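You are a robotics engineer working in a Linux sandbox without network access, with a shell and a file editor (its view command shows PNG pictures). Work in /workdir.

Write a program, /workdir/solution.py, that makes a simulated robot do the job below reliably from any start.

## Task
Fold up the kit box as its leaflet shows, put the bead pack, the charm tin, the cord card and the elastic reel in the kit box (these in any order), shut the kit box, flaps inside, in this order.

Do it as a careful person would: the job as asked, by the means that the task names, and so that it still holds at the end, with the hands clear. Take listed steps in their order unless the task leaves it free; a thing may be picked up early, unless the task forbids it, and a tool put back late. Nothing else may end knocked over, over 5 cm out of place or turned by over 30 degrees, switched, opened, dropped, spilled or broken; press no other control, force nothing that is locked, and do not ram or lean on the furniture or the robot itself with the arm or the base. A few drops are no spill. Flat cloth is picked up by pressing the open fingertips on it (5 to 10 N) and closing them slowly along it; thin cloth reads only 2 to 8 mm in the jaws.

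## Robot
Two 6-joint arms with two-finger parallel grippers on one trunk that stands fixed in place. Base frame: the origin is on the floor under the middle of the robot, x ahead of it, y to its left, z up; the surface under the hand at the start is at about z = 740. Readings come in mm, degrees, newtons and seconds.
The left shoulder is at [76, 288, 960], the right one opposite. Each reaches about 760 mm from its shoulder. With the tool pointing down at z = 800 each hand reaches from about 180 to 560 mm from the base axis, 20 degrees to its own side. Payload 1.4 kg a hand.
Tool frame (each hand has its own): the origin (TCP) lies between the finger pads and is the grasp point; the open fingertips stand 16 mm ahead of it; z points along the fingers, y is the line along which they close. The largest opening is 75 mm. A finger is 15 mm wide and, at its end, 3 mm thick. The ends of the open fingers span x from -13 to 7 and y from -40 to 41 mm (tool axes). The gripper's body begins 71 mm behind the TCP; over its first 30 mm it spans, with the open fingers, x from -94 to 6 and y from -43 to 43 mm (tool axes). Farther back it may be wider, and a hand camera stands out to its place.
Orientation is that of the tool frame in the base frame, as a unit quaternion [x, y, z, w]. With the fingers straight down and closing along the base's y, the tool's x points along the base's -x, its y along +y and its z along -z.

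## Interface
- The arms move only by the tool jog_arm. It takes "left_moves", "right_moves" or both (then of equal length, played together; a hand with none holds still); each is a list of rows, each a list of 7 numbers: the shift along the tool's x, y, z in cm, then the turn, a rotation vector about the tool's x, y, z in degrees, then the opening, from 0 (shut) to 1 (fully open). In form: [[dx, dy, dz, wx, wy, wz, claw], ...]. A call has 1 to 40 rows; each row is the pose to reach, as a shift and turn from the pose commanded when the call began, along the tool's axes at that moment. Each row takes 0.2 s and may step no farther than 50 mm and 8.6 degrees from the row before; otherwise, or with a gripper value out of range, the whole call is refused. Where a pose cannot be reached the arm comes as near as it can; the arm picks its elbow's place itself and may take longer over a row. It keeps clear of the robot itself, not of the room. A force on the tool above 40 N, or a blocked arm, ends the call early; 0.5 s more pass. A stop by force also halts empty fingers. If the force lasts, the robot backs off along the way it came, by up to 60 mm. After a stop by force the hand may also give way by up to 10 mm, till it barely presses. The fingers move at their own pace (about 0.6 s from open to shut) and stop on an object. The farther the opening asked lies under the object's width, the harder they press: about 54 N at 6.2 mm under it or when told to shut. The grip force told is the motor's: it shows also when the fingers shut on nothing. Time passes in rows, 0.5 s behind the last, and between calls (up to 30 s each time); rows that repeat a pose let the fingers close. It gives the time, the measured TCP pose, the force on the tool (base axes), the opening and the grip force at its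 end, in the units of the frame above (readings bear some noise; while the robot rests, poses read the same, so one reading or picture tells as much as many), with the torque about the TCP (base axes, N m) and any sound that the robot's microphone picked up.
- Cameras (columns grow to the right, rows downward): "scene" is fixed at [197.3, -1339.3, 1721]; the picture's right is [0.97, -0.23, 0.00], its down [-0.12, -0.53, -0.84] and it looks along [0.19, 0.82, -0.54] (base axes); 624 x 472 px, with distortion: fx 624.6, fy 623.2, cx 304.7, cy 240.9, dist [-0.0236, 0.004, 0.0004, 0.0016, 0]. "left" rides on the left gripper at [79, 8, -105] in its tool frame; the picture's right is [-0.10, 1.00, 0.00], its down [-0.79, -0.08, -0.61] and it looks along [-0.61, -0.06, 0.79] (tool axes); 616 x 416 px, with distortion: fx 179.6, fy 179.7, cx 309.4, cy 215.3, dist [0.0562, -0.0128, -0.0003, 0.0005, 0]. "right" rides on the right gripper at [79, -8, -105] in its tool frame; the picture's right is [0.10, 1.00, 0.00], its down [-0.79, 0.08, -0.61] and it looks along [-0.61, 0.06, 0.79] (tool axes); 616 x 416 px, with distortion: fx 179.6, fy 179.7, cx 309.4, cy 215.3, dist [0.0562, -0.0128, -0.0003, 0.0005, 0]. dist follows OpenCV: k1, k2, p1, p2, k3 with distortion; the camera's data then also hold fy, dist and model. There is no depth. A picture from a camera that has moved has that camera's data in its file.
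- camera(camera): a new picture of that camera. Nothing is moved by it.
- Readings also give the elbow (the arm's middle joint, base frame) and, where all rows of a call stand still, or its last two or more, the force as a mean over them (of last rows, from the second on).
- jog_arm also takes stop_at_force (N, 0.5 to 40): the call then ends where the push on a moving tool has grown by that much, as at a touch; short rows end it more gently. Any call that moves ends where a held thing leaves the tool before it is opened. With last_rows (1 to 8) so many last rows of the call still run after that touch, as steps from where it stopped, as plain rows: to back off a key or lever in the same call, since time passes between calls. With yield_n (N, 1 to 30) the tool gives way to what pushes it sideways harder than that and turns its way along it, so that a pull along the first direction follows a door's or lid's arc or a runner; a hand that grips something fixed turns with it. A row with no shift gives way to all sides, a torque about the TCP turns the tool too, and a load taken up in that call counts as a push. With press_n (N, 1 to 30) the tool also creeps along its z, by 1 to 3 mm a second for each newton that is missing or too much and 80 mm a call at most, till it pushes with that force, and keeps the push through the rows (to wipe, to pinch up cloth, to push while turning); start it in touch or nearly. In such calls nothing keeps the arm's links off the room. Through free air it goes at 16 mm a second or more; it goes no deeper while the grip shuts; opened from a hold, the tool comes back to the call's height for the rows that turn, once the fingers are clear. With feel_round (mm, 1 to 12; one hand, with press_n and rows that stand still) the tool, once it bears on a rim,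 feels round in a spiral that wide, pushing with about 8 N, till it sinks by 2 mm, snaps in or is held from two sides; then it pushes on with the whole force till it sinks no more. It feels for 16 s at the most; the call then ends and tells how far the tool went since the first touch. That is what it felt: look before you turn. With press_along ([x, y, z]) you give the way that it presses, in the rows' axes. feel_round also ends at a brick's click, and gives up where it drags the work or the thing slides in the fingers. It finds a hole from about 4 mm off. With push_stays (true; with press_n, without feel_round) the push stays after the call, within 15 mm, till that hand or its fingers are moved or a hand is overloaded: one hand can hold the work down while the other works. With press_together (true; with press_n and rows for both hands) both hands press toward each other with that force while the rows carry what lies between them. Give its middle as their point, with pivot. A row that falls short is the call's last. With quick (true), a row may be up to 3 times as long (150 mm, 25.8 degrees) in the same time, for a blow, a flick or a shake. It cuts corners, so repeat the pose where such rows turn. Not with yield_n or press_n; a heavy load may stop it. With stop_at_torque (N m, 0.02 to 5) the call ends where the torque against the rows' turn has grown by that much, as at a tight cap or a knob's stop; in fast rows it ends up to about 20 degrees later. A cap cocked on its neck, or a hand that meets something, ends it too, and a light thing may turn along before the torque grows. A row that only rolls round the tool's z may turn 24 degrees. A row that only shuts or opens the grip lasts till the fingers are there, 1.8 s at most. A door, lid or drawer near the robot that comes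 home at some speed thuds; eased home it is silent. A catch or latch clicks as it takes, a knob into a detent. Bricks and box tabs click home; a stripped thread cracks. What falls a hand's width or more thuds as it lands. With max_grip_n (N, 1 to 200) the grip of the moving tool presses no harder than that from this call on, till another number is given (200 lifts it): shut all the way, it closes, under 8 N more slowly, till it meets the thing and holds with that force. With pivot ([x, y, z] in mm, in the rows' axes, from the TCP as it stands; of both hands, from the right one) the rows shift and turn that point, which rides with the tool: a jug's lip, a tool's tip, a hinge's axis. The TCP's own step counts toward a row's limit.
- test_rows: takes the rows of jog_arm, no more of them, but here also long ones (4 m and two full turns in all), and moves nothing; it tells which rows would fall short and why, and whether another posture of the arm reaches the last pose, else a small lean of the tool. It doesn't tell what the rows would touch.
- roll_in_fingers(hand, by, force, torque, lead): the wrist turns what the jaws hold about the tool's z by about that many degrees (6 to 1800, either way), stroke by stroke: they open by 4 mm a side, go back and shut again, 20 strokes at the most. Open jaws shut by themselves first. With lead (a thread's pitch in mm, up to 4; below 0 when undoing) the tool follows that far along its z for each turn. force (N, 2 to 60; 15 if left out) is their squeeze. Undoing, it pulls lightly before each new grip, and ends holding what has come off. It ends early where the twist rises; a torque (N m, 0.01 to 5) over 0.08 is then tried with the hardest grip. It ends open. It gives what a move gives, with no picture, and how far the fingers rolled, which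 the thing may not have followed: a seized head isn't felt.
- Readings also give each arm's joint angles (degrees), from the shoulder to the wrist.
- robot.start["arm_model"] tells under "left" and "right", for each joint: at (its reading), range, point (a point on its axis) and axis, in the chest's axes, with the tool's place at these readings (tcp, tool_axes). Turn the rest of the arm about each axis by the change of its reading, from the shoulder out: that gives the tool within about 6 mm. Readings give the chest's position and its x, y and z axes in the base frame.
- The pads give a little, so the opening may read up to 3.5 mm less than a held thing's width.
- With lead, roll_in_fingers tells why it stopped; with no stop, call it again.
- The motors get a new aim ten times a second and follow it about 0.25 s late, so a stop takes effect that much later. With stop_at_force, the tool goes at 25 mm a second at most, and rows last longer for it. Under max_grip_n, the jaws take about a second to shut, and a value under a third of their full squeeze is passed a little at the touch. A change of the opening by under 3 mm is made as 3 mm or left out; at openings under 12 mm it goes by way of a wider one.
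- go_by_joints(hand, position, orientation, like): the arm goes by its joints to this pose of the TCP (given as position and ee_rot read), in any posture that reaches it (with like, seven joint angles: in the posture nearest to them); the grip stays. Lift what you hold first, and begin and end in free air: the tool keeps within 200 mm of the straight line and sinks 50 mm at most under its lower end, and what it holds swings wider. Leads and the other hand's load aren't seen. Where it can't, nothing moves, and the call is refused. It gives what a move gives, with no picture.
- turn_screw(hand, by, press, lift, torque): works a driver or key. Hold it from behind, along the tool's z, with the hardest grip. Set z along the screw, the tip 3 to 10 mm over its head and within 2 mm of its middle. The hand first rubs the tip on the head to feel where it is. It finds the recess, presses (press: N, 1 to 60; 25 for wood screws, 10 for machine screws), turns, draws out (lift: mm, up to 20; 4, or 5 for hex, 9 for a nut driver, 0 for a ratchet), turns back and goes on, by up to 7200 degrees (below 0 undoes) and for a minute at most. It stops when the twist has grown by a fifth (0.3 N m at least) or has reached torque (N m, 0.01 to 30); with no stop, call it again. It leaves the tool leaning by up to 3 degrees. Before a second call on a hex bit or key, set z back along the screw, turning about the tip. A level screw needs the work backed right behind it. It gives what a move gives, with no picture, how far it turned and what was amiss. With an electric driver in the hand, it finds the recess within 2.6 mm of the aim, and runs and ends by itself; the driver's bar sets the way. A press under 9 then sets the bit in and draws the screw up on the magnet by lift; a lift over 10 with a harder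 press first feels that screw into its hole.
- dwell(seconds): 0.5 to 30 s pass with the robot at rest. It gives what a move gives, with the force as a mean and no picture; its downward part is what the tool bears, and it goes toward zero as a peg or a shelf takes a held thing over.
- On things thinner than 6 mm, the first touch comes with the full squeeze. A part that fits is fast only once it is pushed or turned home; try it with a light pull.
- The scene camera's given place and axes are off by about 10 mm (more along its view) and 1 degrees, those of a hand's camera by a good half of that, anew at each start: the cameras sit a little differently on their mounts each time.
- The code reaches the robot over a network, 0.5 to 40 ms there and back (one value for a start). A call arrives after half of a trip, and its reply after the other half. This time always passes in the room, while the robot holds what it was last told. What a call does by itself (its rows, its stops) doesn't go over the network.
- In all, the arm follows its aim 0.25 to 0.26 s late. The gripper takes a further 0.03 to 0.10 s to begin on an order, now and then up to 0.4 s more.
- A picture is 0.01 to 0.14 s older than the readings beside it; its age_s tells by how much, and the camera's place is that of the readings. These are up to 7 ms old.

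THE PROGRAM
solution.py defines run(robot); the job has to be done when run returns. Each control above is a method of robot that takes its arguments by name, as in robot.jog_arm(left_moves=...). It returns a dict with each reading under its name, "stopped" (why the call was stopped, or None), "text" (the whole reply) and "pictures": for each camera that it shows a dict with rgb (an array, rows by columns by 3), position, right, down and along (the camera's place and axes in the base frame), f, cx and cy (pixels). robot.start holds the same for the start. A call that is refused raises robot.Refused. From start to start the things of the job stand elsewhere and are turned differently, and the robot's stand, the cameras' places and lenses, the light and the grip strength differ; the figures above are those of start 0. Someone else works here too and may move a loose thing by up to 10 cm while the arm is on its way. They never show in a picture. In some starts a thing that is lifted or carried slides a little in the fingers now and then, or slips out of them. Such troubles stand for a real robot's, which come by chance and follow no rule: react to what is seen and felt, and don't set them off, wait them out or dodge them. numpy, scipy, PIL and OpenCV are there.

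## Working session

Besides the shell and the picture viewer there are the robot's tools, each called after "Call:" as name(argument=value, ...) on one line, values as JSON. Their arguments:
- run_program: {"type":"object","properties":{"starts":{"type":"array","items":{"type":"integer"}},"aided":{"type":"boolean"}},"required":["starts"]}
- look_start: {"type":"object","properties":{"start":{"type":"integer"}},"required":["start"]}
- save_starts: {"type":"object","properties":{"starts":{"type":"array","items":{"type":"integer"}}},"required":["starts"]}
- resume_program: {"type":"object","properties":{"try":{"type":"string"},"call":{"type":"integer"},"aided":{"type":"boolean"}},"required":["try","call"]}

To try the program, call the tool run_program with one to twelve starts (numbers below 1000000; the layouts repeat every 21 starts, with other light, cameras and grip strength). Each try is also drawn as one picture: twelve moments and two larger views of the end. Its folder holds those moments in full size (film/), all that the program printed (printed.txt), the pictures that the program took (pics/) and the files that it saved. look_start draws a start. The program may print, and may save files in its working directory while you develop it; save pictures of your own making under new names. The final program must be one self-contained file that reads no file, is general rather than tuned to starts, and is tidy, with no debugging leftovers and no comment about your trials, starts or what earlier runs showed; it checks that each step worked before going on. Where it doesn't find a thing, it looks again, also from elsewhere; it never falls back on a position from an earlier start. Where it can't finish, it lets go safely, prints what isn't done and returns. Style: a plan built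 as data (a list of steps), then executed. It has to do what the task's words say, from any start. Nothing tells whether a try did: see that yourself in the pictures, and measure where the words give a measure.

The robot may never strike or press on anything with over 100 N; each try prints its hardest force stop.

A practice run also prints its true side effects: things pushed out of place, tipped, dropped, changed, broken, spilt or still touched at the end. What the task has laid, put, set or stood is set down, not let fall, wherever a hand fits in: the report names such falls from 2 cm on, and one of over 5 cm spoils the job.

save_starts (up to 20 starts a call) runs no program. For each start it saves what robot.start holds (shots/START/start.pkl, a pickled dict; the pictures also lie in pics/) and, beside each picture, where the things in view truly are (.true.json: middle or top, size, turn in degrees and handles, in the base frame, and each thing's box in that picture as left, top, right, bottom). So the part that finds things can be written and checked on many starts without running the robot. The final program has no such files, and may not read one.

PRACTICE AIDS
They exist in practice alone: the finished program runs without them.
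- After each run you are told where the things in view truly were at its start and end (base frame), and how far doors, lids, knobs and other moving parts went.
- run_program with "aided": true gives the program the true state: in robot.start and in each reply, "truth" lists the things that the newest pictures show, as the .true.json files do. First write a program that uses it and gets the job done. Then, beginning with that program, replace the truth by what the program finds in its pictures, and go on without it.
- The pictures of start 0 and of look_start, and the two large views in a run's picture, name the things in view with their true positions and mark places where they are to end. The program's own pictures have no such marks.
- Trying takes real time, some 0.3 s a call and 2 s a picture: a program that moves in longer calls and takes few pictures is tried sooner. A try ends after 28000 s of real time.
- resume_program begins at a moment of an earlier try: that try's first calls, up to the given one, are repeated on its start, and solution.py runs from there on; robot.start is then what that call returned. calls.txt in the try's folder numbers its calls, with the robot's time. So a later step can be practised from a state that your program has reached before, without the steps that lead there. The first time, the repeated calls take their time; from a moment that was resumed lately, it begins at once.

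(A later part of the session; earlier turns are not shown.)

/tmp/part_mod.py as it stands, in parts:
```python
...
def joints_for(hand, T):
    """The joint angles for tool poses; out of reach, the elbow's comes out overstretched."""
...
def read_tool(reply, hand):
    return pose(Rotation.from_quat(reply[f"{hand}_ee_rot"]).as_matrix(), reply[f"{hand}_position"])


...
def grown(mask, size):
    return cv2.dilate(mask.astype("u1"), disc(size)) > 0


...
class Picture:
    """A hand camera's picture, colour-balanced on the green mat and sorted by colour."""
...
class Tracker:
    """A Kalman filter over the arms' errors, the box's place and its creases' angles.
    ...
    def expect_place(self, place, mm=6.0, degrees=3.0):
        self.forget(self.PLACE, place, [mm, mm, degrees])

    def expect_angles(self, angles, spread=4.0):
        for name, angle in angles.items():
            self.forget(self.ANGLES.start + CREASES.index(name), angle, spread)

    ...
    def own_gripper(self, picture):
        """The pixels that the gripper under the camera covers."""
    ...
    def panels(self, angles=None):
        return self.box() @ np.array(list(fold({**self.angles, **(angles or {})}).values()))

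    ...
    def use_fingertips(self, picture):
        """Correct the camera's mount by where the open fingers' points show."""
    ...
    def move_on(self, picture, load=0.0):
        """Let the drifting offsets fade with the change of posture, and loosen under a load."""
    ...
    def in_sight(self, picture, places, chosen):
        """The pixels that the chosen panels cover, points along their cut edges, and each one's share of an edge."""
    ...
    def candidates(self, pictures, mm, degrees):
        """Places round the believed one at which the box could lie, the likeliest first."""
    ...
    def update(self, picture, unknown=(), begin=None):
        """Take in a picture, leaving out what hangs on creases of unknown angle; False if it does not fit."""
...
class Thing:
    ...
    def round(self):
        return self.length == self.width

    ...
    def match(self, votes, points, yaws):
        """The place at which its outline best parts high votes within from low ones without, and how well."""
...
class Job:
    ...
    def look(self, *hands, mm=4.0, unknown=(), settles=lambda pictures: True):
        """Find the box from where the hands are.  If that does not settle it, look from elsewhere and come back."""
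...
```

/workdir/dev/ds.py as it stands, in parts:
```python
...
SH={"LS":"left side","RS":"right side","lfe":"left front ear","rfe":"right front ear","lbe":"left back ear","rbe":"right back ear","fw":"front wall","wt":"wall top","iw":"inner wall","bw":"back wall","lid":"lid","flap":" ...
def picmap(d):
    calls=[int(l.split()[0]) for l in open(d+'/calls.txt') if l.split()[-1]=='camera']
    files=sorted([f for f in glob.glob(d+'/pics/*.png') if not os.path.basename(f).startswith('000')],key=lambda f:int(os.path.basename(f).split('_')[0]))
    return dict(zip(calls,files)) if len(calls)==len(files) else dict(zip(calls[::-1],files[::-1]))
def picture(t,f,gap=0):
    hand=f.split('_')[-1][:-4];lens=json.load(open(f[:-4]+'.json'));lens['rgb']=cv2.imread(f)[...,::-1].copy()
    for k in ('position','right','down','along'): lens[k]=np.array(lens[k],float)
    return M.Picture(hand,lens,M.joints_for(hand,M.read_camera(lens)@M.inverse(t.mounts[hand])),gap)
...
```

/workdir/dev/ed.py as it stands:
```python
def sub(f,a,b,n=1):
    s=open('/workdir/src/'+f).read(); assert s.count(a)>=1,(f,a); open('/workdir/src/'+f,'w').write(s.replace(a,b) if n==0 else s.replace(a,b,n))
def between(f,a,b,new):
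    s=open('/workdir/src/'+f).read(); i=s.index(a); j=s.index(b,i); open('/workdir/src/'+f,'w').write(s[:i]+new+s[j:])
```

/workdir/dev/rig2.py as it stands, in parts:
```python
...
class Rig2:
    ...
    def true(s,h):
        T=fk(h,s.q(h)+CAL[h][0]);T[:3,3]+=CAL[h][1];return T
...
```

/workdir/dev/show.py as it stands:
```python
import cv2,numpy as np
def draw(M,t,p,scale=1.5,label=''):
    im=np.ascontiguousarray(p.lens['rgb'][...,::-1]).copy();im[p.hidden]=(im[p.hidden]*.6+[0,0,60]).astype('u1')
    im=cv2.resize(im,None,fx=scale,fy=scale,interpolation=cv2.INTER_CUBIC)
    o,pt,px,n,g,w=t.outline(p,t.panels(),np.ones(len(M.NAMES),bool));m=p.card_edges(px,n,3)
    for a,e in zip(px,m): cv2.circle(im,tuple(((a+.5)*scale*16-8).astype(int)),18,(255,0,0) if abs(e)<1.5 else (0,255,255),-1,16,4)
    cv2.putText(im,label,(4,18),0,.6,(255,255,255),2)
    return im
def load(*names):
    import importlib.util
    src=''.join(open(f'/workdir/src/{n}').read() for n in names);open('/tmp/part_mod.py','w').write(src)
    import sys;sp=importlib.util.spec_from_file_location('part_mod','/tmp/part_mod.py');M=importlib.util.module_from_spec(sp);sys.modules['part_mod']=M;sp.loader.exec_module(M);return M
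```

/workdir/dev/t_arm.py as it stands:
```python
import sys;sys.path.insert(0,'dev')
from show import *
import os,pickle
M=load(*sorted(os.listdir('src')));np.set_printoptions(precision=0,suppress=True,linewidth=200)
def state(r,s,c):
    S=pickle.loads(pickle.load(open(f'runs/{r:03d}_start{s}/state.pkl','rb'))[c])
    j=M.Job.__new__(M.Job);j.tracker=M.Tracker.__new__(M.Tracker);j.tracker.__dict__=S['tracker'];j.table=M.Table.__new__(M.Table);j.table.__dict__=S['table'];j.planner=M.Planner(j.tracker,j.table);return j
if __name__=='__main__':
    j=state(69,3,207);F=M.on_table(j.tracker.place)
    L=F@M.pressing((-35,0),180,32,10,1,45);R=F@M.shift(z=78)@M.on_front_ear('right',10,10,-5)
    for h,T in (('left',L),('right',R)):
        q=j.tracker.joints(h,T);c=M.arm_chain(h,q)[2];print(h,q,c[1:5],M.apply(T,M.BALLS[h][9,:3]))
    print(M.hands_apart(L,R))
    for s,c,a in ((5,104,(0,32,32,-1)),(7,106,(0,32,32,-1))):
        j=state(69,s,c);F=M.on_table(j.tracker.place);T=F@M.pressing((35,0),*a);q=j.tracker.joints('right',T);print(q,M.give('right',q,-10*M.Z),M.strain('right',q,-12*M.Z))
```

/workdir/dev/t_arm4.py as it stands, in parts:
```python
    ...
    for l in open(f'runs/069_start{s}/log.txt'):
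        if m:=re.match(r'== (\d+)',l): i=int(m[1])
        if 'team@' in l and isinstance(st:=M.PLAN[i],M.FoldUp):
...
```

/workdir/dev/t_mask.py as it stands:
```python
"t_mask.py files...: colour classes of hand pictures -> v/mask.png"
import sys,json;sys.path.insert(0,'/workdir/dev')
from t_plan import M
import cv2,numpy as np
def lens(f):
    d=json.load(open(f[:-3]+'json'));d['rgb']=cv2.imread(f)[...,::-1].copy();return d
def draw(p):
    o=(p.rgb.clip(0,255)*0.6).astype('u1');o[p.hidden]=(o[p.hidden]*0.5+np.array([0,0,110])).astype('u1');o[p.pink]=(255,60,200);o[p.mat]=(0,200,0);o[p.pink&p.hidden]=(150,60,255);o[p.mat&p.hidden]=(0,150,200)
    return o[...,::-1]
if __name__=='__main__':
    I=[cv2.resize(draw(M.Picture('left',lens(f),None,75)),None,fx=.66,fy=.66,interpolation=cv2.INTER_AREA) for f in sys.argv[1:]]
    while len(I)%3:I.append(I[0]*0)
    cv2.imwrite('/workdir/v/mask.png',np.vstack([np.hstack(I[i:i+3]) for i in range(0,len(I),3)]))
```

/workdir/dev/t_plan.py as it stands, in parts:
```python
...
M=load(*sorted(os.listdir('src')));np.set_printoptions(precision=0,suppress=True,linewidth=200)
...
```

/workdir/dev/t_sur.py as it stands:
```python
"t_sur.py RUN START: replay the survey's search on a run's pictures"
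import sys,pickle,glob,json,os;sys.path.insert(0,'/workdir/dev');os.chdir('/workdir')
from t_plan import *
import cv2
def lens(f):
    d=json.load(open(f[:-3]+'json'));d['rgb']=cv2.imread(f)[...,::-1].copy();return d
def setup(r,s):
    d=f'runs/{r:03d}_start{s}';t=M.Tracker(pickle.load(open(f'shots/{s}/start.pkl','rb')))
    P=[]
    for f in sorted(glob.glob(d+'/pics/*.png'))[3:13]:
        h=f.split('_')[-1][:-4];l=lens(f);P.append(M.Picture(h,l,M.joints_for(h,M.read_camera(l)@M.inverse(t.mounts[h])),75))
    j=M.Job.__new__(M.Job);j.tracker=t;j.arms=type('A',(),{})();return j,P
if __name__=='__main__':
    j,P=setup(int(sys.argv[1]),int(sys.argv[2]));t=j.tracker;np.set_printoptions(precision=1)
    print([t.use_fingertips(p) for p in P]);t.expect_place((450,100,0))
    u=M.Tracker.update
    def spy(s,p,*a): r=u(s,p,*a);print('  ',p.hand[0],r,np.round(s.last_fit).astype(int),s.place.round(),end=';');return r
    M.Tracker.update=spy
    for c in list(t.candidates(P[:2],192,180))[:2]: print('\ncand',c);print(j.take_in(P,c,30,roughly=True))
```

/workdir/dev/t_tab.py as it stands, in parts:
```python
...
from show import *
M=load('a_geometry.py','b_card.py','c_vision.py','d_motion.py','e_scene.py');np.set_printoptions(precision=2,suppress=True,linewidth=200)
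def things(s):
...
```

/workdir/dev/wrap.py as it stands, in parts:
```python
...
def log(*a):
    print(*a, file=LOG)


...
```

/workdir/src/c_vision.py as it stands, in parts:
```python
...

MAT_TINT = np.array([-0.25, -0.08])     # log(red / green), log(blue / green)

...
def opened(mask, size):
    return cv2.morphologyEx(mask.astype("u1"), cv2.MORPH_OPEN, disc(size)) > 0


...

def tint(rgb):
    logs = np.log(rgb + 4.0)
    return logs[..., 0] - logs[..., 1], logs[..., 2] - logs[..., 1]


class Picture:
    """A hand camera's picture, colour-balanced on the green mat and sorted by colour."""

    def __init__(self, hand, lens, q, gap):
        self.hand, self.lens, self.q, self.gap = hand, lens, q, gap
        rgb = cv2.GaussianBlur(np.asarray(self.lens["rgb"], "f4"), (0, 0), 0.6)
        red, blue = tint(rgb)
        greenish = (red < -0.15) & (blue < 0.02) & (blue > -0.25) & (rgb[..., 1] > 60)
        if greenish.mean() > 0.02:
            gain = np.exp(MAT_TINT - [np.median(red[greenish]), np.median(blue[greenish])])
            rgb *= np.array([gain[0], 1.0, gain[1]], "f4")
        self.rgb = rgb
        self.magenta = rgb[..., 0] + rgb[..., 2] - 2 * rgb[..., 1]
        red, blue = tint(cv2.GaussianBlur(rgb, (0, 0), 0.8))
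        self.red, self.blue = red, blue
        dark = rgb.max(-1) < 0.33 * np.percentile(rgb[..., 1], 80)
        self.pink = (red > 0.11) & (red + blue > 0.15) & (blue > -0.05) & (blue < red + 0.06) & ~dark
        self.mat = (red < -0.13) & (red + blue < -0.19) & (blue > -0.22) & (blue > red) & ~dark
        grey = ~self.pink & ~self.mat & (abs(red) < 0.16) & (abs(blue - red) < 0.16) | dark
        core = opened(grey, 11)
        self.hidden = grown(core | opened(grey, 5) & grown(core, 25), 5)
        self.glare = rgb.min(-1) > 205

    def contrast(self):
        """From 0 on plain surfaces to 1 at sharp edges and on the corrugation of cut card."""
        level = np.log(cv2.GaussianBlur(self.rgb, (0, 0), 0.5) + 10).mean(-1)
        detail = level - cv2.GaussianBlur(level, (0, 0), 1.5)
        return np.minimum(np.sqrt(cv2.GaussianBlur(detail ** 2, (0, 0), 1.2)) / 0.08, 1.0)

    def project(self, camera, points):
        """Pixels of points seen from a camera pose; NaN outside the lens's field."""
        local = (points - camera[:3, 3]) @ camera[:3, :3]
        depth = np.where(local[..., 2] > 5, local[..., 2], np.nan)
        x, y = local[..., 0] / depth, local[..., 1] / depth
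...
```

View /workdir/v/mask.png

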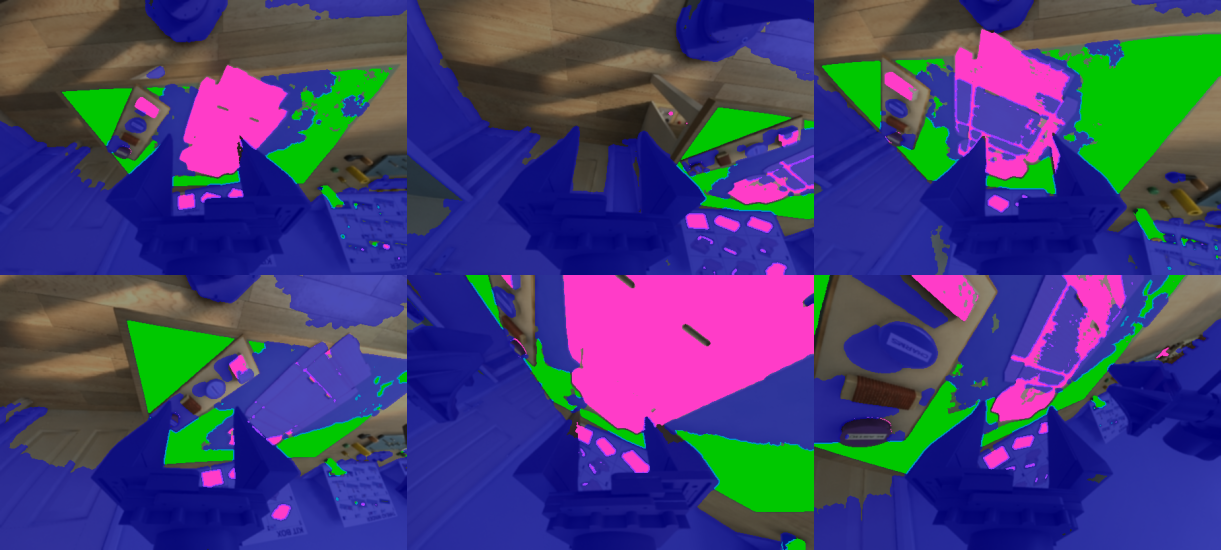

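Call:
save_starts(starts=[210,211,212,213,214,215,216,217,218,219,220,221,222,223,224,225,226,227,228,229])

```text
shots/210: start.pkl, pics/000_scene.true.json, pics/000_right.true.json, pics/000_left.true.json
shots/211: start.pkl, pics/000_scene.true.json, pics/000_right.true.json, pics/000_left.true.json
shots/212: start.pkl, pics/000_scene.true.json, pics/000_right.true.json, pics/000_left.true.json
shots/213: start.pkl, pics/000_scene.true.json, pics/000_right.true.json, pics/000_left.true.json
shots/214: start.pkl, pics/000_scene.true.json, pics/000_right.true.json, pics/000_left.true.json
shots/215: start.pkl, pics/000_scene.true.json, pics/000_right.true.json, pics/000_left.true.json
shots/216: start.pkl, pics/000_scene.true.json, pics/000_right.true.json, pics/000_left.true.json
shots/217: start.pkl, pics/000_scene.true.json, pics/000_right.true.json, pics/000_left.true.json
shots/218: start.pkl, pics/000_scene.true.json, pics/000_right.true.json, pics/000_left.true.json
shots/219: start.pkl, pics/000_scene.true.json, pics/000_right.true.json, pics/000_left.true.json
shots/220: start.pkl, pics/000_scene.true.json, pics/000_right.true.json, pics/000_left.true.json
shots/221: start.pkl, pics/000_scene.true.json, pics/000_right.true.json, pics/000_left.true.json
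shots/222: start.pkl, pics/000_scene.true.json, pics/000_right.true.json, pics/000_left.true.json
shots/223: start.pkl, pics/000_scene.true.json, pics/000_right.true.json, pics/000_left.true.json
shots/224: start.pkl, pics/000_scene.true.json, pics/000_right.true.json, pics/000_left.true.json
shots/225: start.pkl, pics/000_scene.true.json, pics/000_right.true.json, pics/000_left.true.json
shots/226: start.pkl, pics/000_scene.true.json, pics/000_right.true.json, pics/000_left.true.json
shots/227: start.pkl, pics/000_scene.true.json, pics/000_right.true.json, pics/000_left.true.json
shots/228: start.pkl, pics/000_scene.true.json, pics/000_right.true.json, pics/000_left.true.json
shots/229: start.pkl, pics/000_scene.true.json, pics/000_right.true.json, pics/000_left.true.json
```

Call:
save_starts(starts=[231,232,233,234,235,236,237,238,239,240,241,242,243,244,245,246,247,248,249,250])

```text
shots/231: start.pkl, pics/000_scene.true.json, pics/000_right.true.json, pics/000_left.true.json
shots/232: start.pkl, pics/000_scene.true.json, pics/000_right.true.json, pics/000_left.true.json
shots/233: start.pkl, pics/000_scene.true.json, pics/000_right.true.json, pics/000_left.true.json
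shots/234: start.pkl, pics/000_scene.true.json, pics/000_right.true.json, pics/000_left.true.json
shots/235: start.pkl, pics/000_scene.true.json, pics/000_right.true.json, pics/000_left.true.json
shots/236: start.pkl, pics/000_scene.true.json, pics/000_right.true.json, pics/000_left.true.json
shots/237: start.pkl, pics/000_scene.true.json, pics/000_right.true.json, pics/000_left.true.json
shots/238: start.pkl, pics/000_scene.true.json, pics/000_right.true.json, pics/000_left.true.json
shots/239: start.pkl, pics/000_scene.true.json, pics/000_right.true.json, pics/000_left.true.json
shots/240: start.pkl, pics/000_scene.true.json, pics/000_right.true.json, pics/000_left.true.json
shots/241: start.pkl, pics/000_scene.true.json, pics/000_right.true.json, pics/000_left.true.json
shots/242: start.pkl, pics/000_scene.true.json, pics/000_right.true.json, pics/000_left.true.json
shots/243: start.pkl, pics/000_scene.true.json, pics/000_right.true.json, pics/000_left.true.json
shots/244: start.pkl, pics/000_scene.true.json, pics/000_right.true.json, pics/000_left.true.json
shots/245: start.pkl, pics/000_scene.true.json, pics/000_right.true.json, pics/000_left.true.json
shots/246: start.pkl, pics/000_scene.true.json, pics/000_right.true.json, pics/000_left.true.json
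shots/247: start.pkl, pics/000_scene.true.json, pics/000_right.true.json, pics/000_left.true.json
shots/248: start.pkl, pics/000_scene.true.json, pics/000_right.true.json, pics/000_left.true.json
shots/249: start.pkl, pics/000_scene.true.json, pics/000_right.true.json, pics/000_left.true.json
shots/250: start.pkl, pics/000_scene.true.json, pics/000_right.true.json, pics/000_left.true.json
```

Call:
save_starts(starts=[252,253,254,255,256,257,258,259,260,261,262,263,264,265,266,267,268,269,270,271])

```text
shots/252: start.pkl, pics/000_scene.true.json, pics/000_right.true.json, pics/000_left.true.json
shots/253: start.pkl, pics/000_scene.true.json, pics/000_right.true.json, pics/000_left.true.json
shots/254: start.pkl, pics/000_scene.true.json, pics/000_right.true.json, pics/000_left.true.json
shots/255: start.pkl, pics/000_scene.true.json, pics/000_right.true.json, pics/000_left.true.json
shots/256: start.pkl, pics/000_scene.true.json, pics/000_right.true.json, pics/000_left.true.json
shots/257: start.pkl, pics/000_scene.true.json, pics/000_right.true.json, pics/000_left.true.json
shots/258: start.pkl, pics/000_scene.true.json, pics/000_right.true.json, pics/000_left.true.json
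shots/259: start.pkl, pics/000_scene.true.json, pics/000_right.true.json, pics/000_left.true.json
shots/260: start.pkl, pics/000_scene.true.json, pics/000_right.true.json, pics/000_left.true.json
shots/261: start.pkl, pics/000_scene.true.json, pics/000_right.true.json, pics/000_left.true.json
shots/262: start.pkl, pics/000_scene.true.json, pics/000_right.true.json, pics/000_left.true.json
shots/263: start.pkl, pics/000_scene.true.json, pics/000_right.true.json, pics/000_left.true.json
shots/264: start.pkl, pics/000_scene.true.json, pics/000_right.true.json, pics/000_left.true.json
shots/265: start.pkl, pics/000_scene.true.json, pics/000_right.true.json, pics/000_left.true.json
shots/266: start.pkl, pics/000_scene.true.json, pics/000_right.true.json, pics/000_left.true.json
shots/267: start.pkl, pics/000_scene.true.json, pics/000_right.true.json, pics/000_left.true.json
shots/268: start.pkl, pics/000_scene.true.json, pics/000_right.true.json, pics/000_left.true.json
shots/269: start.pkl, pics/000_scene.true.json, pics/000_right.true.json, pics/000_left.true.json
shots/270: start.pkl, pics/000_scene.true.json, pics/000_right.true.json, pics/000_left.true.json
shots/271: start.pkl, pics/000_scene.true.json, pics/000_right.true.json, pics/000_left.true.json
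```

Call:
save_starts(starts=[106,108,109,110,111,117,118,121,122,124,273,274,275,276,277,278,279,280,281,282])

```text
shots/106: start.pkl, pics/000_scene.true.json, pics/000_right.true.json, pics/000_left.true.json
shots/108: start.pkl, pics/000_scene.true.json, pics/000_right.true.json, pics/000_left.true.json
shots/109: start.pkl, pics/000_scene.true.json, pics/000_right.true.json, pics/000_left.true.json
shots/110: start.pkl, pics/000_scene.true.json, pics/000_right.true.json, pics/000_left.true.json
shots/111: start.pkl, pics/000_scene.true.json, pics/000_right.true.json, pics/000_left.true.json
shots/117: start.pkl, pics/000_scene.true.json, pics/000_right.true.json, pics/000_left.true.json
shots/118: start.pkl, pics/000_scene.true.json, pics/000_right.true.json, pics/000_left.true.json
shots/121: start.pkl, pics/000_scene.true.json, pics/000_right.true.json, pics/000_left.true.json
shots/122: start.pkl, pics/000_scene.true.json, pics/000_right.true.json, pics/000_left.true.json
shots/124: start.pkl, pics/000_scene.true.json, pics/000_right.true.json, pics/000_left.true.json
shots/273: start.pkl, pics/000_scene.true.json, pics/000_right.true.json, pics/000_left.true.json
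shots/274: start.pkl, pics/000_scene.true.json, pics/000_right.true.json, pics/000_left.true.json
shots/275: start.pkl, pics/000_scene.true.json, pics/000_right.true.json, pics/000_left.true.json
shots/276: start.pkl, pics/000_scene.true.json, pics/000_right.true.json, pics/000_left.true.json
shots/277: start.pkl, pics/000_scene.true.json, pics/000_right.true.json, pics/000_left.true.json
shots/278: start.pkl, pics/000_scene.true.json, pics/000_right.true.json, pics/000_left.true.json
shots/279: start.pkl, pics/000_scene.true.json, pics/000_right.true.json, pics/000_left.true.json
shots/280: start.pkl, pics/000_scene.true.json, pics/000_right.true.json, pics/000_left.true.json
shots/281: start.pkl, pics/000_scene.true.json, pics/000_right.true.json, pics/000_left.true.json
shots/282: start.pkl, pics/000_scene.true.json, pics/000_right.true.json, pics/000_left.true.json
```

```bash
cd /workdir; python3 - <<'E'
import cv2,glob,numpy as np
S=sorted([int(d.split('/')[1]) for d in glob.glob('shots/*') if int(d.split('/')[1])>=100])
I=[]
for s in S:
    i=cv2.imread(f'shots/{s}/pics/000_left.png')[30:300,90:530];i=cv2.resize(i,(154,95),interpolation=cv2.INTER_AREA);cv2.putText(i,str(s),(2,10),0,.35,(255,255,255),1);I.append(i)
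while len(I)%8:I.append(I[0]*0)
cv2.imwrite('v/a.png',np.vstack([np.hstack(I[i:i+8]) for i in range(0,len(I),8)]))
E
```

```text
(no output)
```

View /workdir/v/a.png

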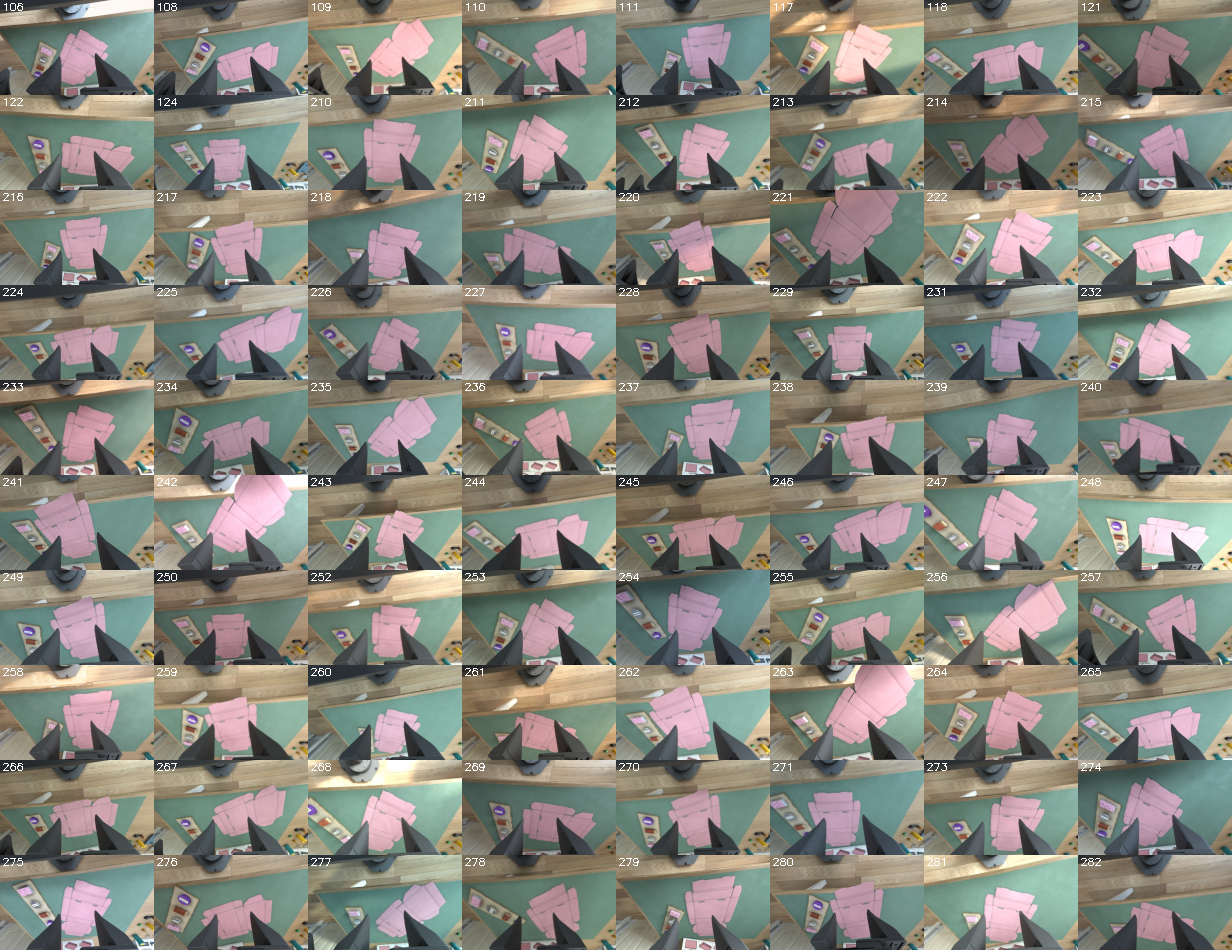

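```bash
cd /workdir && cat > dev/t_colr.py <<'E'
"colour statistics of card / mat / fingers / wood over saved starts -> dev/colr.pkl"
import sys,json,glob,pickle;sys.path.insert(0,'/workdir/dev')
from t_plan import M
import cv2,numpy as np
out={}
for d in sorted(glob.glob('shots/*'),key=lambda d:int(d[6:])):
    s=int(d[6:]);S=pickle.load(open(d+'/start.pkl','rb'));t=M.Tracker(S)
    T={}
    for c in('scene','left','right'):
        j=json.load(open(f'{d}/pics/000_{c}.true.json'));j=j['things'] if isinstance(j,dict) else j
        T.update({x['name']:x for x in j})
    b=T['kit box'];t.expect_place((*b['centre'][:2],b['yaw']),10,3)
    for h in M.HANDS:
        p=M.Picture(h,S['pictures'][h],M.joints_for(h,M.read_tool(S,h)),75)
        t.use_fingertips(p)
        begin=next(t.candidates([p],48,16));ok=t.update(p,(),begin)
        if not ok: t.x[t.PLACE]=begin
        cov=t.in_sight(p,t.panels(),np.ones(len(M.PANELS),bool))[0];own=M.grown(t.own_gripper(p),21)
        card=~M.grown(~cov,9)&~own; ring=M.grown(cov,31)&~M.grown(cov,11)&~own
        fing=~M.grown(~t.own_gripper(p),15)
        rgb=cv2.GaussianBlur(np.asarray(p.lens['rgb'],'f4'),(0,0),1.0)
        out[s,h]=dict(ok=ok,fit=t.last_fit,card=rgb[card][::7],ring=rgb[ring][::5],fing=rgb[fing][::31])
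    t2=None
pickle.dump(out,open('dev/colr.pkl','wb'))
print([(k,np.round(v['fit']).astype(int).tolist()) for k,v in out.items() if not v['ok'] and k[1]=='left'])
E
time python3 dev/t_colr.py; python3 - <<'E'
import pickle,numpy as np,cv2
D=pickle.load(open('/workdir/dev/colr.pkl','rb'))
img=np.full((600,1200,3),255,'u1')
def sd(c):
    l=np.log(c+4);r=l[:,0]-l[:,1];b=l[:,2]-l[:,1];return r+b,r-b,c[:,1]
for k,v in D.items():
    if k[1]!='left':continue
    for n,col in(('fing',(90,90,90)),('ring',(0,150,0)),('card',(200,0,255))):
        s,d,g=sd(v[n][np.random.permutation(len(v[n]))[:150]])
        for a,b,c in zip(s,d,g):
            cv2.circle(img,(int(250+b*400),int(300-a*400)),0,col,-1);cv2.circle(img,(int(620+c*2.2),int(300-a*400)),0,col,-1)
for x in np.arange(-.6,.81,.2): cv2.putText(img,f'{x:.1f}',(int(240+x*400),595),0,.35,0);cv2.putText(img,f'{x:.1f}',(0,int(303-x*400)),0,.35,0)
for g in range(0,256,50): cv2.putText(img,str(g),(int(615+g*2.2),595),0,.35,0)
cv2.imwrite('/workdir/v/a.png',img)
E
```

```text
[((248, 'left'), [8, 61])]
real	0m20.835s
user	0m21.054s
sys	0m0.787s
```

View /workdir/v/a.png

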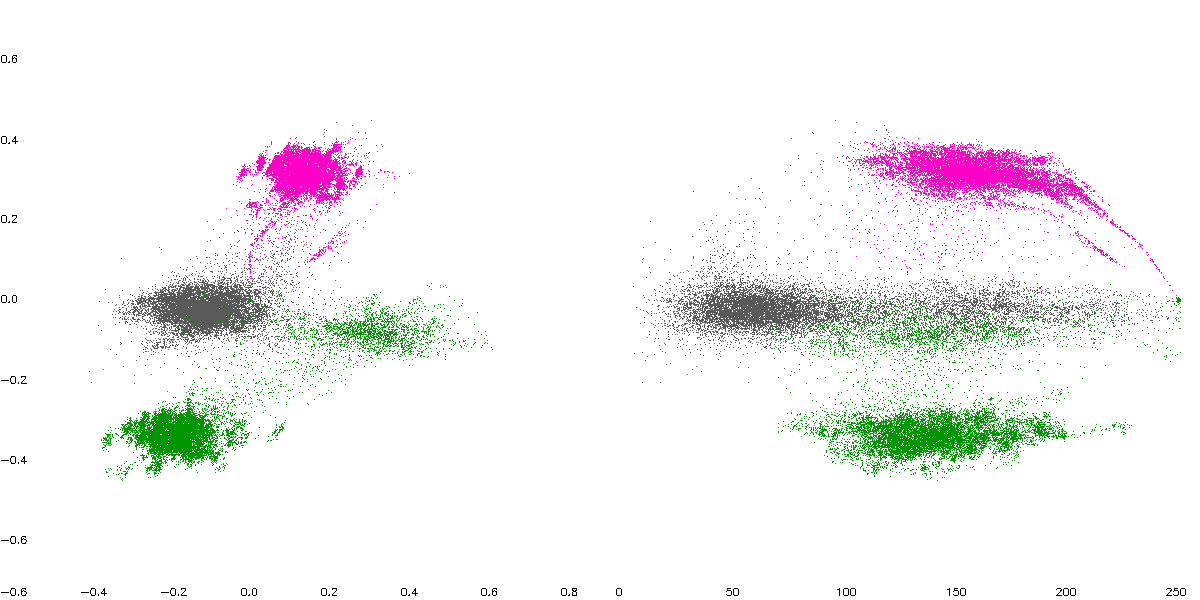

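```bash
cd /workdir && cat dev/ed.py dev/t_scan.py dev/t_spot.py; sed -n 1,40p dev/ds.py
```

```text
def sub(f,a,b,n=1):
    s=open('/workdir/src/'+f).read(); assert s.count(a)>=1,(f,a); open('/workdir/src/'+f,'w').write(s.replace(a,b) if n==0 else s.replace(a,b,n))
def between(f,a,b,new):
    s=open('/workdir/src/'+f).read(); i=s.index(a); j=s.index(b,i); open('/workdir/src/'+f,'w').write(s[:i]+new+s[j:])
import sys,time;sys.path.insert(0,'dev')
from ds import *
from t_feat import ranges
def one(c):
    t,pics=setup(c);R=ranges(c);H=M.grid(*R.values());t0=time.time();s=sum(t.agreement(p,list(R),H) for p in pics);h=H[s.argmax()];T=np.array([c['true'][n] for n in R])
    return abs(h-T).max(),s.max()-s[abs(H-h).max(1)>11].max(),list(R)[-1][-6:],time.time()-t0
if __name__=='__main__':
    from multiprocessing import Pool
    C=pickle.load(open('dev/cases.pkl','rb'))
    with Pool(2) as P: R=P.map(one,C,4)
    print([(i,int(e),round(float(m),1),n) for i,(e,m,n,_) in enumerate(R) if e>10],np.median([r[0] for r in R]),max(r[3] for r in R))
    for th in (1,1.5,2): print(th,{n:f"{sum(m<th for _,m,k,_ in R if k==n)}/{sum(r[2]==n for r in R)}" for n in set(r[2] for r in R)})
import sys;sys.path.insert(0,'dev')
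from ds import *
out=[]
for d in sorted(glob.glob(f'runs/{int(sys.argv[1]):03d}_start*')):
    s=int(d.split('start')[1]);P=picmap(d);S=sorted(pickle.load(open(d+'/state.pkl','rb')));n=0;seen=set()
    for l in open(d+'/log.txt'):
        if l[0].isdigit(): n=int(l.split()[0]);who=l.split()[1]
        m=re.match(r'   spot (.*?) (None|[-\d,]+) true ([-\d,]+)',l)
        if m and n+1 in P and 'take' in who and n not in seen:
            seen.add(n);t=state(int(sys.argv[1]),s,max(k for k in S if k<=n)).tracker;p=picture(t,P[n+1],75);T=np.array(m[3].split(','),float)
            q=M.find_good(t,[p],M.GOODS[m[1]],T[:2]-60,T[:2]+60,6);old=None if m[2]=='None' else np.array(m[2].split(','),float)
            out.append((m[1],np.inf if old is None else M.norm(old[:2]-T[:2]),np.inf if q is None else M.norm(q[:2]-T[:2])))
for g in M.GOODS: print(g,*[np.sort([o[k] for o in out if o[0]==g])[-8:] for k in (1,2)])
"scan cases from run logs: tracker, pictures, ranges' names, true angles"
import sys,re,os,json,pickle,glob;sys.path.insert(0,'dev')
from t_arm import *
SH={"LS":"left side","RS":"right side","lfe":"left front ear","rfe":"right front ear","lbe":"left back ear","rbe":"right back ear","fw":"front wall","wt":"wall top","iw":"inner wall","bw":"back wall","lid":"lid","flap":"flap","lw":"left wing","rw":"right wing"}
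def picmap(d):
    calls=[int(l.split()[0]) for l in open(d+'/calls.txt') if l.split()[-1]=='camera']
    files=sorted([f for f in glob.glob(d+'/pics/*.png') if not os.path.basename(f).startswith('000')],key=lambda f:int(os.path.basename(f).split('_')[0]))
    return dict(zip(calls,files)) if len(calls)==len(files) else dict(zip(calls[::-1],files[::-1]))
def picture(t,f,gap=0):
    hand=f.split('_')[-1][:-4];lens=json.load(open(f[:-4]+'.json'));lens['rgb']=cv2.imread(f)[...,::-1].copy()
    for k in ('position','right','down','along'): lens[k]=np.array(lens[k],float)
    return M.Picture(hand,lens,M.joints_for(hand,M.read_camera(lens)@M.inverse(t.mounts[hand])),gap)
def cases(r,s):
    d=f'runs/{r:03d}_start{s}';P=picmap(d);S=pickle.load(open(d+'/state.pkl','rb'));true={};out=[];look=None
    for l in open(d+'/log.txt'):
        if l[0].isdigit():
            true.update({SH[n]:float(v) for n,v in re.findall(r' (\w+)=(-?\d+)',l) if n in SH})
        m=re.match(r'   look@(\d+) ok n(\d+) .*place\(([-\d,]+)\)',l)
        if m: look=int(m[1]),int(m[2]),list(map(float,m[3].split(',')))
        if l.startswith('   scanned') and look:
            got={SH[n]:(float(a),float(b)) for n,a,b in re.findall(r'(\w+)=(-?\d+)\((-?\d+)\)',l)}
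            true.update({n:b for n,(a,b) in got.items() if b>-90})
            c=min(S,key=lambda c:abs(c-look[0]+0.5));b=max([k for k in S if k<look[0]] or [c])
            out.append(dict(r=r,s=s,call=look[0],files=[P[k] for k in range(look[0]-look[1]+1,look[0]+1)],place=look[2],got=got,true=dict(true),snap=c,before=b))
    return out
def setup(c):
    j=state(c['r'],c['s'],c['snap']);t=j.tracker;t.expect_angles({n:c['true'].get(n,0) for n in M.CREASES},2.0)
    pics=[picture(t,f) for f in c['files']];t.expect_place(c['place'],4,2)
    for p in pics: t.move_on(p);t.update(p,list(c['got']))
    return t,pics
if __name__=='__main__':
    C=[c for r in (69,72) for d in sorted(glob.glob(f'runs/{r:03d}_start*')) if os.path.exists(d+'/state.pkl') for c in cases(r,int(d.split('start')[1]))]
    pickle.dump(C,open('dev/cases.pkl','wb'));print(len(C))
    for i,c in enumerate(C):
        if any(abs(a-b)>9 and b>-90 for a,b in c['got'].values()): print(i,c['r'],c['s'],c['call'],{n:v for n,v in c['got'].items()})
```

```bash
cd /workdir && cat > dev/t_look.py <<'E'
"t_look.py RUN...: replay all looks; prints the share of pictures that fit and the mean share of the outline met"
import sys;sys.path.insert(0,'dev')
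from ds import *
def looks(r,s):
    d=f'runs/{r:03d}_start{s}';P=picmap(d);S=sorted(pickle.load(open(d+'/state.pkl','rb')));true={};out=[];seen=set();step=-1;gap={'left':75,'right':75}
    for l in open(d+'/log.txt'):
        if m:=re.match(r'== (\d+)',l): step=int(m[1])
        if l[0].isdigit():
            true.update({SH[n]:float(v) for n,v in re.findall(r' (\w+)=(-?\d+)',l) if n in SH})
        m=re.match(r'   look@(\d+) (ok|BAD) n([12]) .*place\(([-\d,]+)\)',l)
        if m and m[1] not in seen and step>=0:
            seen.add(m[1]);n=int(m[1])
            out.append(dict(r=r,s=s,call=n,step=step,ok=m[2]=='ok',files=[P[k] for k in range(n-int(m[3])+1,n+1) if k in P],place=list(map(float,m[4].split(','))),true=dict(true),snap=max([k for k in S if k<=n] or S[:1])))
    return out
def replay(c):
    t=state(c['r'],c['s'],c['snap']).tracker;t.expect_angles({n:c['true'].get(n,0) for n in M.CREASES},2.0);t.expect_place(c['place'],4,2);R=[]
    for f in c['files']:
        p=picture(t,f);t.move_on(p);ok=t.update(p);R.append((ok,*t.last_fit))
    return R
if __name__=='__main__':
    from multiprocessing import Pool
    C=[c for r in sys.argv[1:] for d in sorted(glob.glob(f'runs/{int(r):03d}_start*')) if os.path.exists(d+'/state.pkl') for c in looks(int(r),int(d.split('start')[1]))]
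    with Pool(2) as P: R=P.map(replay,C,8)
    pickle.dump((C,R),open('dev/looks.pkl','wb'))
    for name,steps in(('sides',(0,1)),('ears',(2,3,4,5)),('front',(6,)),('lid',(7,8,9,10)),('pack',(11,12,13,14)),('shut',(15,))):
        A=np.array([x for c,r in zip(C,R) if c['step'] in steps for x in r],float)
        print(name,len(A),f'ok {A[:,0].mean():.3f} met {A[:,1].mean():.1f} share {np.mean(A[:,1]/(A[:,2]+1e-9)):.3f}')
E
time python3 dev/t_look.py 73; cp dev/looks.pkl dev/looks0.pkl; python3 dev/t_scan.py; python3 dev/t_spot.py 73
```

```text
sides 192 ok 0.812 met 89.8 share 0.770
ears 200 ok 0.965 met 99.1 share 0.831
front 90 ok 0.922 met 107.0 share 0.805
lid 282 ok 0.823 met 119.6 share 0.694
pack 45 ok 0.778 met 77.9 share 0.657
shut 66 ok 0.833 met 106.5 share 0.711
[(17, 12, 14.9, 't side'), (47, 26, 1.1, 'r wall'), (48, 37, 0.4, 'r wall'), (49, 27, 0.4, 'r wall'), (56, 29, 0.4, 'ck ear'), (86, 11, 0.4, 'ck ear'), (87, 11, 0.2, 'ck ear'), (88, 11, 0.5, 'ck ear'), (106, 33, 1.1, 'r wall'), (170, 39, 0.9, 'ck ear'), (182, 17, 0.6, 't wing'), (225, 72, 0.3, 'nt ear'), (278, 16, 0.7, 't wing')] 2.0 1.4150841236114502
1 {'r wall': '2/5', 't wing': '10/54', 'flap': '1/23', 't side': '0/110', 'ck ear': '10/48', 'lid': '1/16', 'nt ear': '1/44'}
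1.5 {'r wall': '4/5', 't wing': '23/54', 'flap': '1/23', 't side': '2/110', 'ck ear': '10/48', 'lid': '2/16', 'nt ear': '1/44'}
2 {'r wall': '5/5', 't wing': '27/54', 'flap': '2/23', 't side': '2/110', 'ck ear': '10/48', 'lid': '2/16', 'nt ear': '1/44'}
real	0m40.096s
user	1m16.365s
sys	0m1.854s
Traceback (most recent call last):
  File "/workdir/dev/t_spot.py", line 5, in <module>
    s=int(d.split('start')[1]);P=picmap(d);S=sorted(pickle.load(open(d+'/state.pkl','rb')));n=0;seen=set()
                                                                ~~~~^^^^^^^^^^^^^^^^^^^^^
FileNotFoundError: [Errno 2] No such file or directory: 'runs/073_start117/state.pkl'
```

```bash
cd /workdir && sed -i "s|^for d in sorted(glob.glob(f'runs/{int(sys.argv\[1\]):03d}_start\*')):|for d in [d for d in sorted(glob.glob(f'runs/{int(sys.argv[1]):03d}_start*')) if os.path.exists(d+'/state.pkl')]:|" dev/t_spot.py && python3 dev/t_spot.py 73 && cp -r src dev/bak/src073 && python3 - <<'E'
import sys;sys.path.insert(0,'dev')
from ed import *
sub('c_vision.py','MAT_TINT = np.array([-0.25, -0.08])     # log(red / green), log(blue / green)','MAT_TINT = np.array([-0.33, -0.17])     # how magenta and how warm the mat is')
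between('c_vision.py','def tint(rgb):','    def contrast(self):','''def tint(rgb):
    """How magenta rather than green, and how warm rather than blue the pixels are."""
    red, green, blue = np.log(cv2.GaussianBlur(rgb, (0, 0), 0.8) + 4.0).transpose(2, 0, 1)
    return red + blue - 2 * green, red - blue


def balanced(rgb):
    """A picture as it would be in white light, to judge by the mat; sun and shade are evened out."""
    magenta, warm = tint(rgb)
    mat = ((magenta < -0.22) & (abs(warm + 0.15) < 0.35) & (rgb[..., 1] > 60)).astype("f4")
    if mat.mean() < 0.02:
        return rgb
    magenta, overall = (np.median(layer[mat > 0]) for layer in (magenta, warm))
    near, warm = (cv2.blur(cv2.blur(layer, (61, 61)), (61, 61)) for layer in (mat, mat * warm))
    more_magenta, warmer = MAT_TINT[0] - magenta, MAT_TINT[1] - (warm + 0.02 * overall) / (near + 0.02)
    return rgb * np.exp(np.dstack([more_magenta + warmer, 0 * warmer, more_magenta - warmer]) / 2).astype("f4")


class Picture:
    """A hand camera's picture, sorted by colour."""

    def __init__(self, hand, lens, q, gap):
        self.hand, self.lens, self.q, self.gap = hand, lens, q, gap
        raw = cv2.GaussianBlur(np.asarray(lens["rgb"], "f4"), (0, 0), 0.6)
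        self.rgb = rgb = balanced(raw)
        self.magenta = rgb[..., 0] + rgb[..., 2] - 2 * rgb[..., 1]
        magenta, warm = tint(rgb)
        self.red, self.blue = red, blue = (magenta + warm) / 2, (magenta - warm) / 2
        dark = rgb.max(-1) < 0.33 * np.percentile(rgb[..., 1], 80)
        bleached = (raw[..., 0] > 238) & (tint(raw)[0] > np.interp(raw[..., 1], [200, 245], [0.08, -0.015]))
        self.pink = (red > 0.1) & (magenta > 0.15) & (blue > -0.07) & (warm > -0.08) & ~dark | bleached
        self.mat = (magenta < -0.19) & (abs(warm + 0.15) < 0.3) & ~dark
        grey = ~self.pink & ~self.mat & (abs(red) < 0.16) & (abs(warm) < 0.16) | dark
        core = opened(grey, 11)
        self.hidden = grown(core | opened(grey, 5) & grown(core, 25), 5)
        self.glare = rgb.min(-1) > 205

''')
E
P=runs/073_start117/pics; python3 dev/t_mask.py $P/001_left.png $P/004_left.png $P/005_right.png $P/008_left.png $P/009_right.png shots/248/pics/000_left.png shots/220/pics/000_left.png shots/256/pics/000_left.png shots/242/pics/000_left.png; python3 dev/t_look.py 73;  python3 dev/t_scan.py; python3 dev/t_spot.py 73; python3 dev/t_colr.py; python3 dev/t_sur.py 73 117
```

```text
bead pack [ 9.  9.  9.  9.  9. 10. 11. 12.] [ 8.  9.  9.  9.  9. 10. 11. 12.]
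cord card [ 4.  4.  4.  5. 10. 11. 13. 13.] [ 4.  4.  4.  4. 10. 10. 13. 13.]
charm tin [ 2.  3.  3.  4.  4.  5.  9. 11.] [ 3.  3.  4.  4.  4.  5. 10. 11.]
elastic reel [ 3.  5.  5.  6.  7.  7.  8. 11.] [ 3.  5.  5.  6.  6.  8.  8. 11.]
sides 192 ok 0.812 met 90.3 share 0.767
ears 200 ok 0.965 met 100.1 share 0.832
front 90 ok 0.922 met 108.7 share 0.809
lid 282 ok 0.823 met 120.4 share 0.689
pack 45 ok 0.756 met 78.3 share 0.661
shut 66 ok 0.833 met 104.7 share 0.704
[(17, 12, 14.8, 't side'), (47, 26, 1.1, 'r wall'), (48, 37, 1.2, 'r wall'), (49, 27, 0.8, 'r wall'), (56, 29, 0.4, 'ck ear'), (86, 11, 0.4, 'ck ear'), (87, 11, 0.4, 'ck ear'), (88, 11, 0.7, 'ck ear'), (106, 33, 1.0, 'r wall'), (170, 39, 0.9, 'ck ear'), (182, 17, 0.6, 't wing'), (225, 72, 0.3, 'nt ear'), (278, 16, 0.7, 't wing')] 2.0 1.4305717945098877
1 {'t wing': '11/54', 'ck ear': '10/48', 'lid': '1/16', 'r wall': '1/5', 'nt ear': '1/44', 't side': '0/110', 'flap': '2/23'}
1.5 {'t wing': '23/54', 'ck ear': '10/48', 'lid': '2/16', 'r wall': '4/5', 'nt ear': '1/44', 't side': '1/110', 'flap': '2/23'}
2 {'t wing': '27/54', 'ck ear': '10/48', 'lid': '2/16', 'r wall': '5/5', 'nt ear': '1/44', 't side': '2/110', 'flap': '3/23'}
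bead pack [ 9.  9.  9.  9.  9. 10. 11. 12.] [ 8.  9.  9.  9.  9. 10. 10. 12.]
cord card [ 4.  4.  4.  5. 10. 11. 13. 13.] [ 4.  4.  4.  4. 10. 11. 13. 13.]
charm tin [ 2.  3.  3.  4.  4.  5.  9. 11.] [ 3.  3.  3.  3.  5.  6. 10. 11.]
elastic reel [ 3.  5.  5.  6.  7.  7.  8. 11.] [ 3.  5.  5.  6.  6.  8.  8. 11.]
[]
[True, True, True, True, True, False, True, True, True, True]

cand [ 458.  160. -116.]
   l True [106 114] [ 458.  162. -116.];   r True [48 56] [ 462.  159. -116.];   l True [136 139] [ 458.  161. -115.];   r True [93 99] [ 456.  162. -116.];   l True [96 97] [ 455.  162. -115.];   r True [54 95] [ 455.  162. -115.];   l True [130 155] [ 456.  162. -115.];   r True [68 79] [ 456.  162. -115.];   l True [120 131] [ 457.  163. -115.];   r True [41 43] [ 457.  163. -115.];True

cand [530. 136.  68.]
   l False [ 28 111] [530. 136.  68.];   r False [18 44] [530. 136.  68.];   l False [ 39 156] [530. 136.  68.];   r False [ 36 106] [530. 136.  68.];   l False [ 37 112] [530. 136.  68.];   r False [36 99] [530. 136.  68.];   l False [ 49 177] [530. 136.  68.];   r False [26 71] [530. 136.  68.];   l False [ 39 138] [530. 136.  68.];   r True [25 44] [528. 134.  69.];False
```

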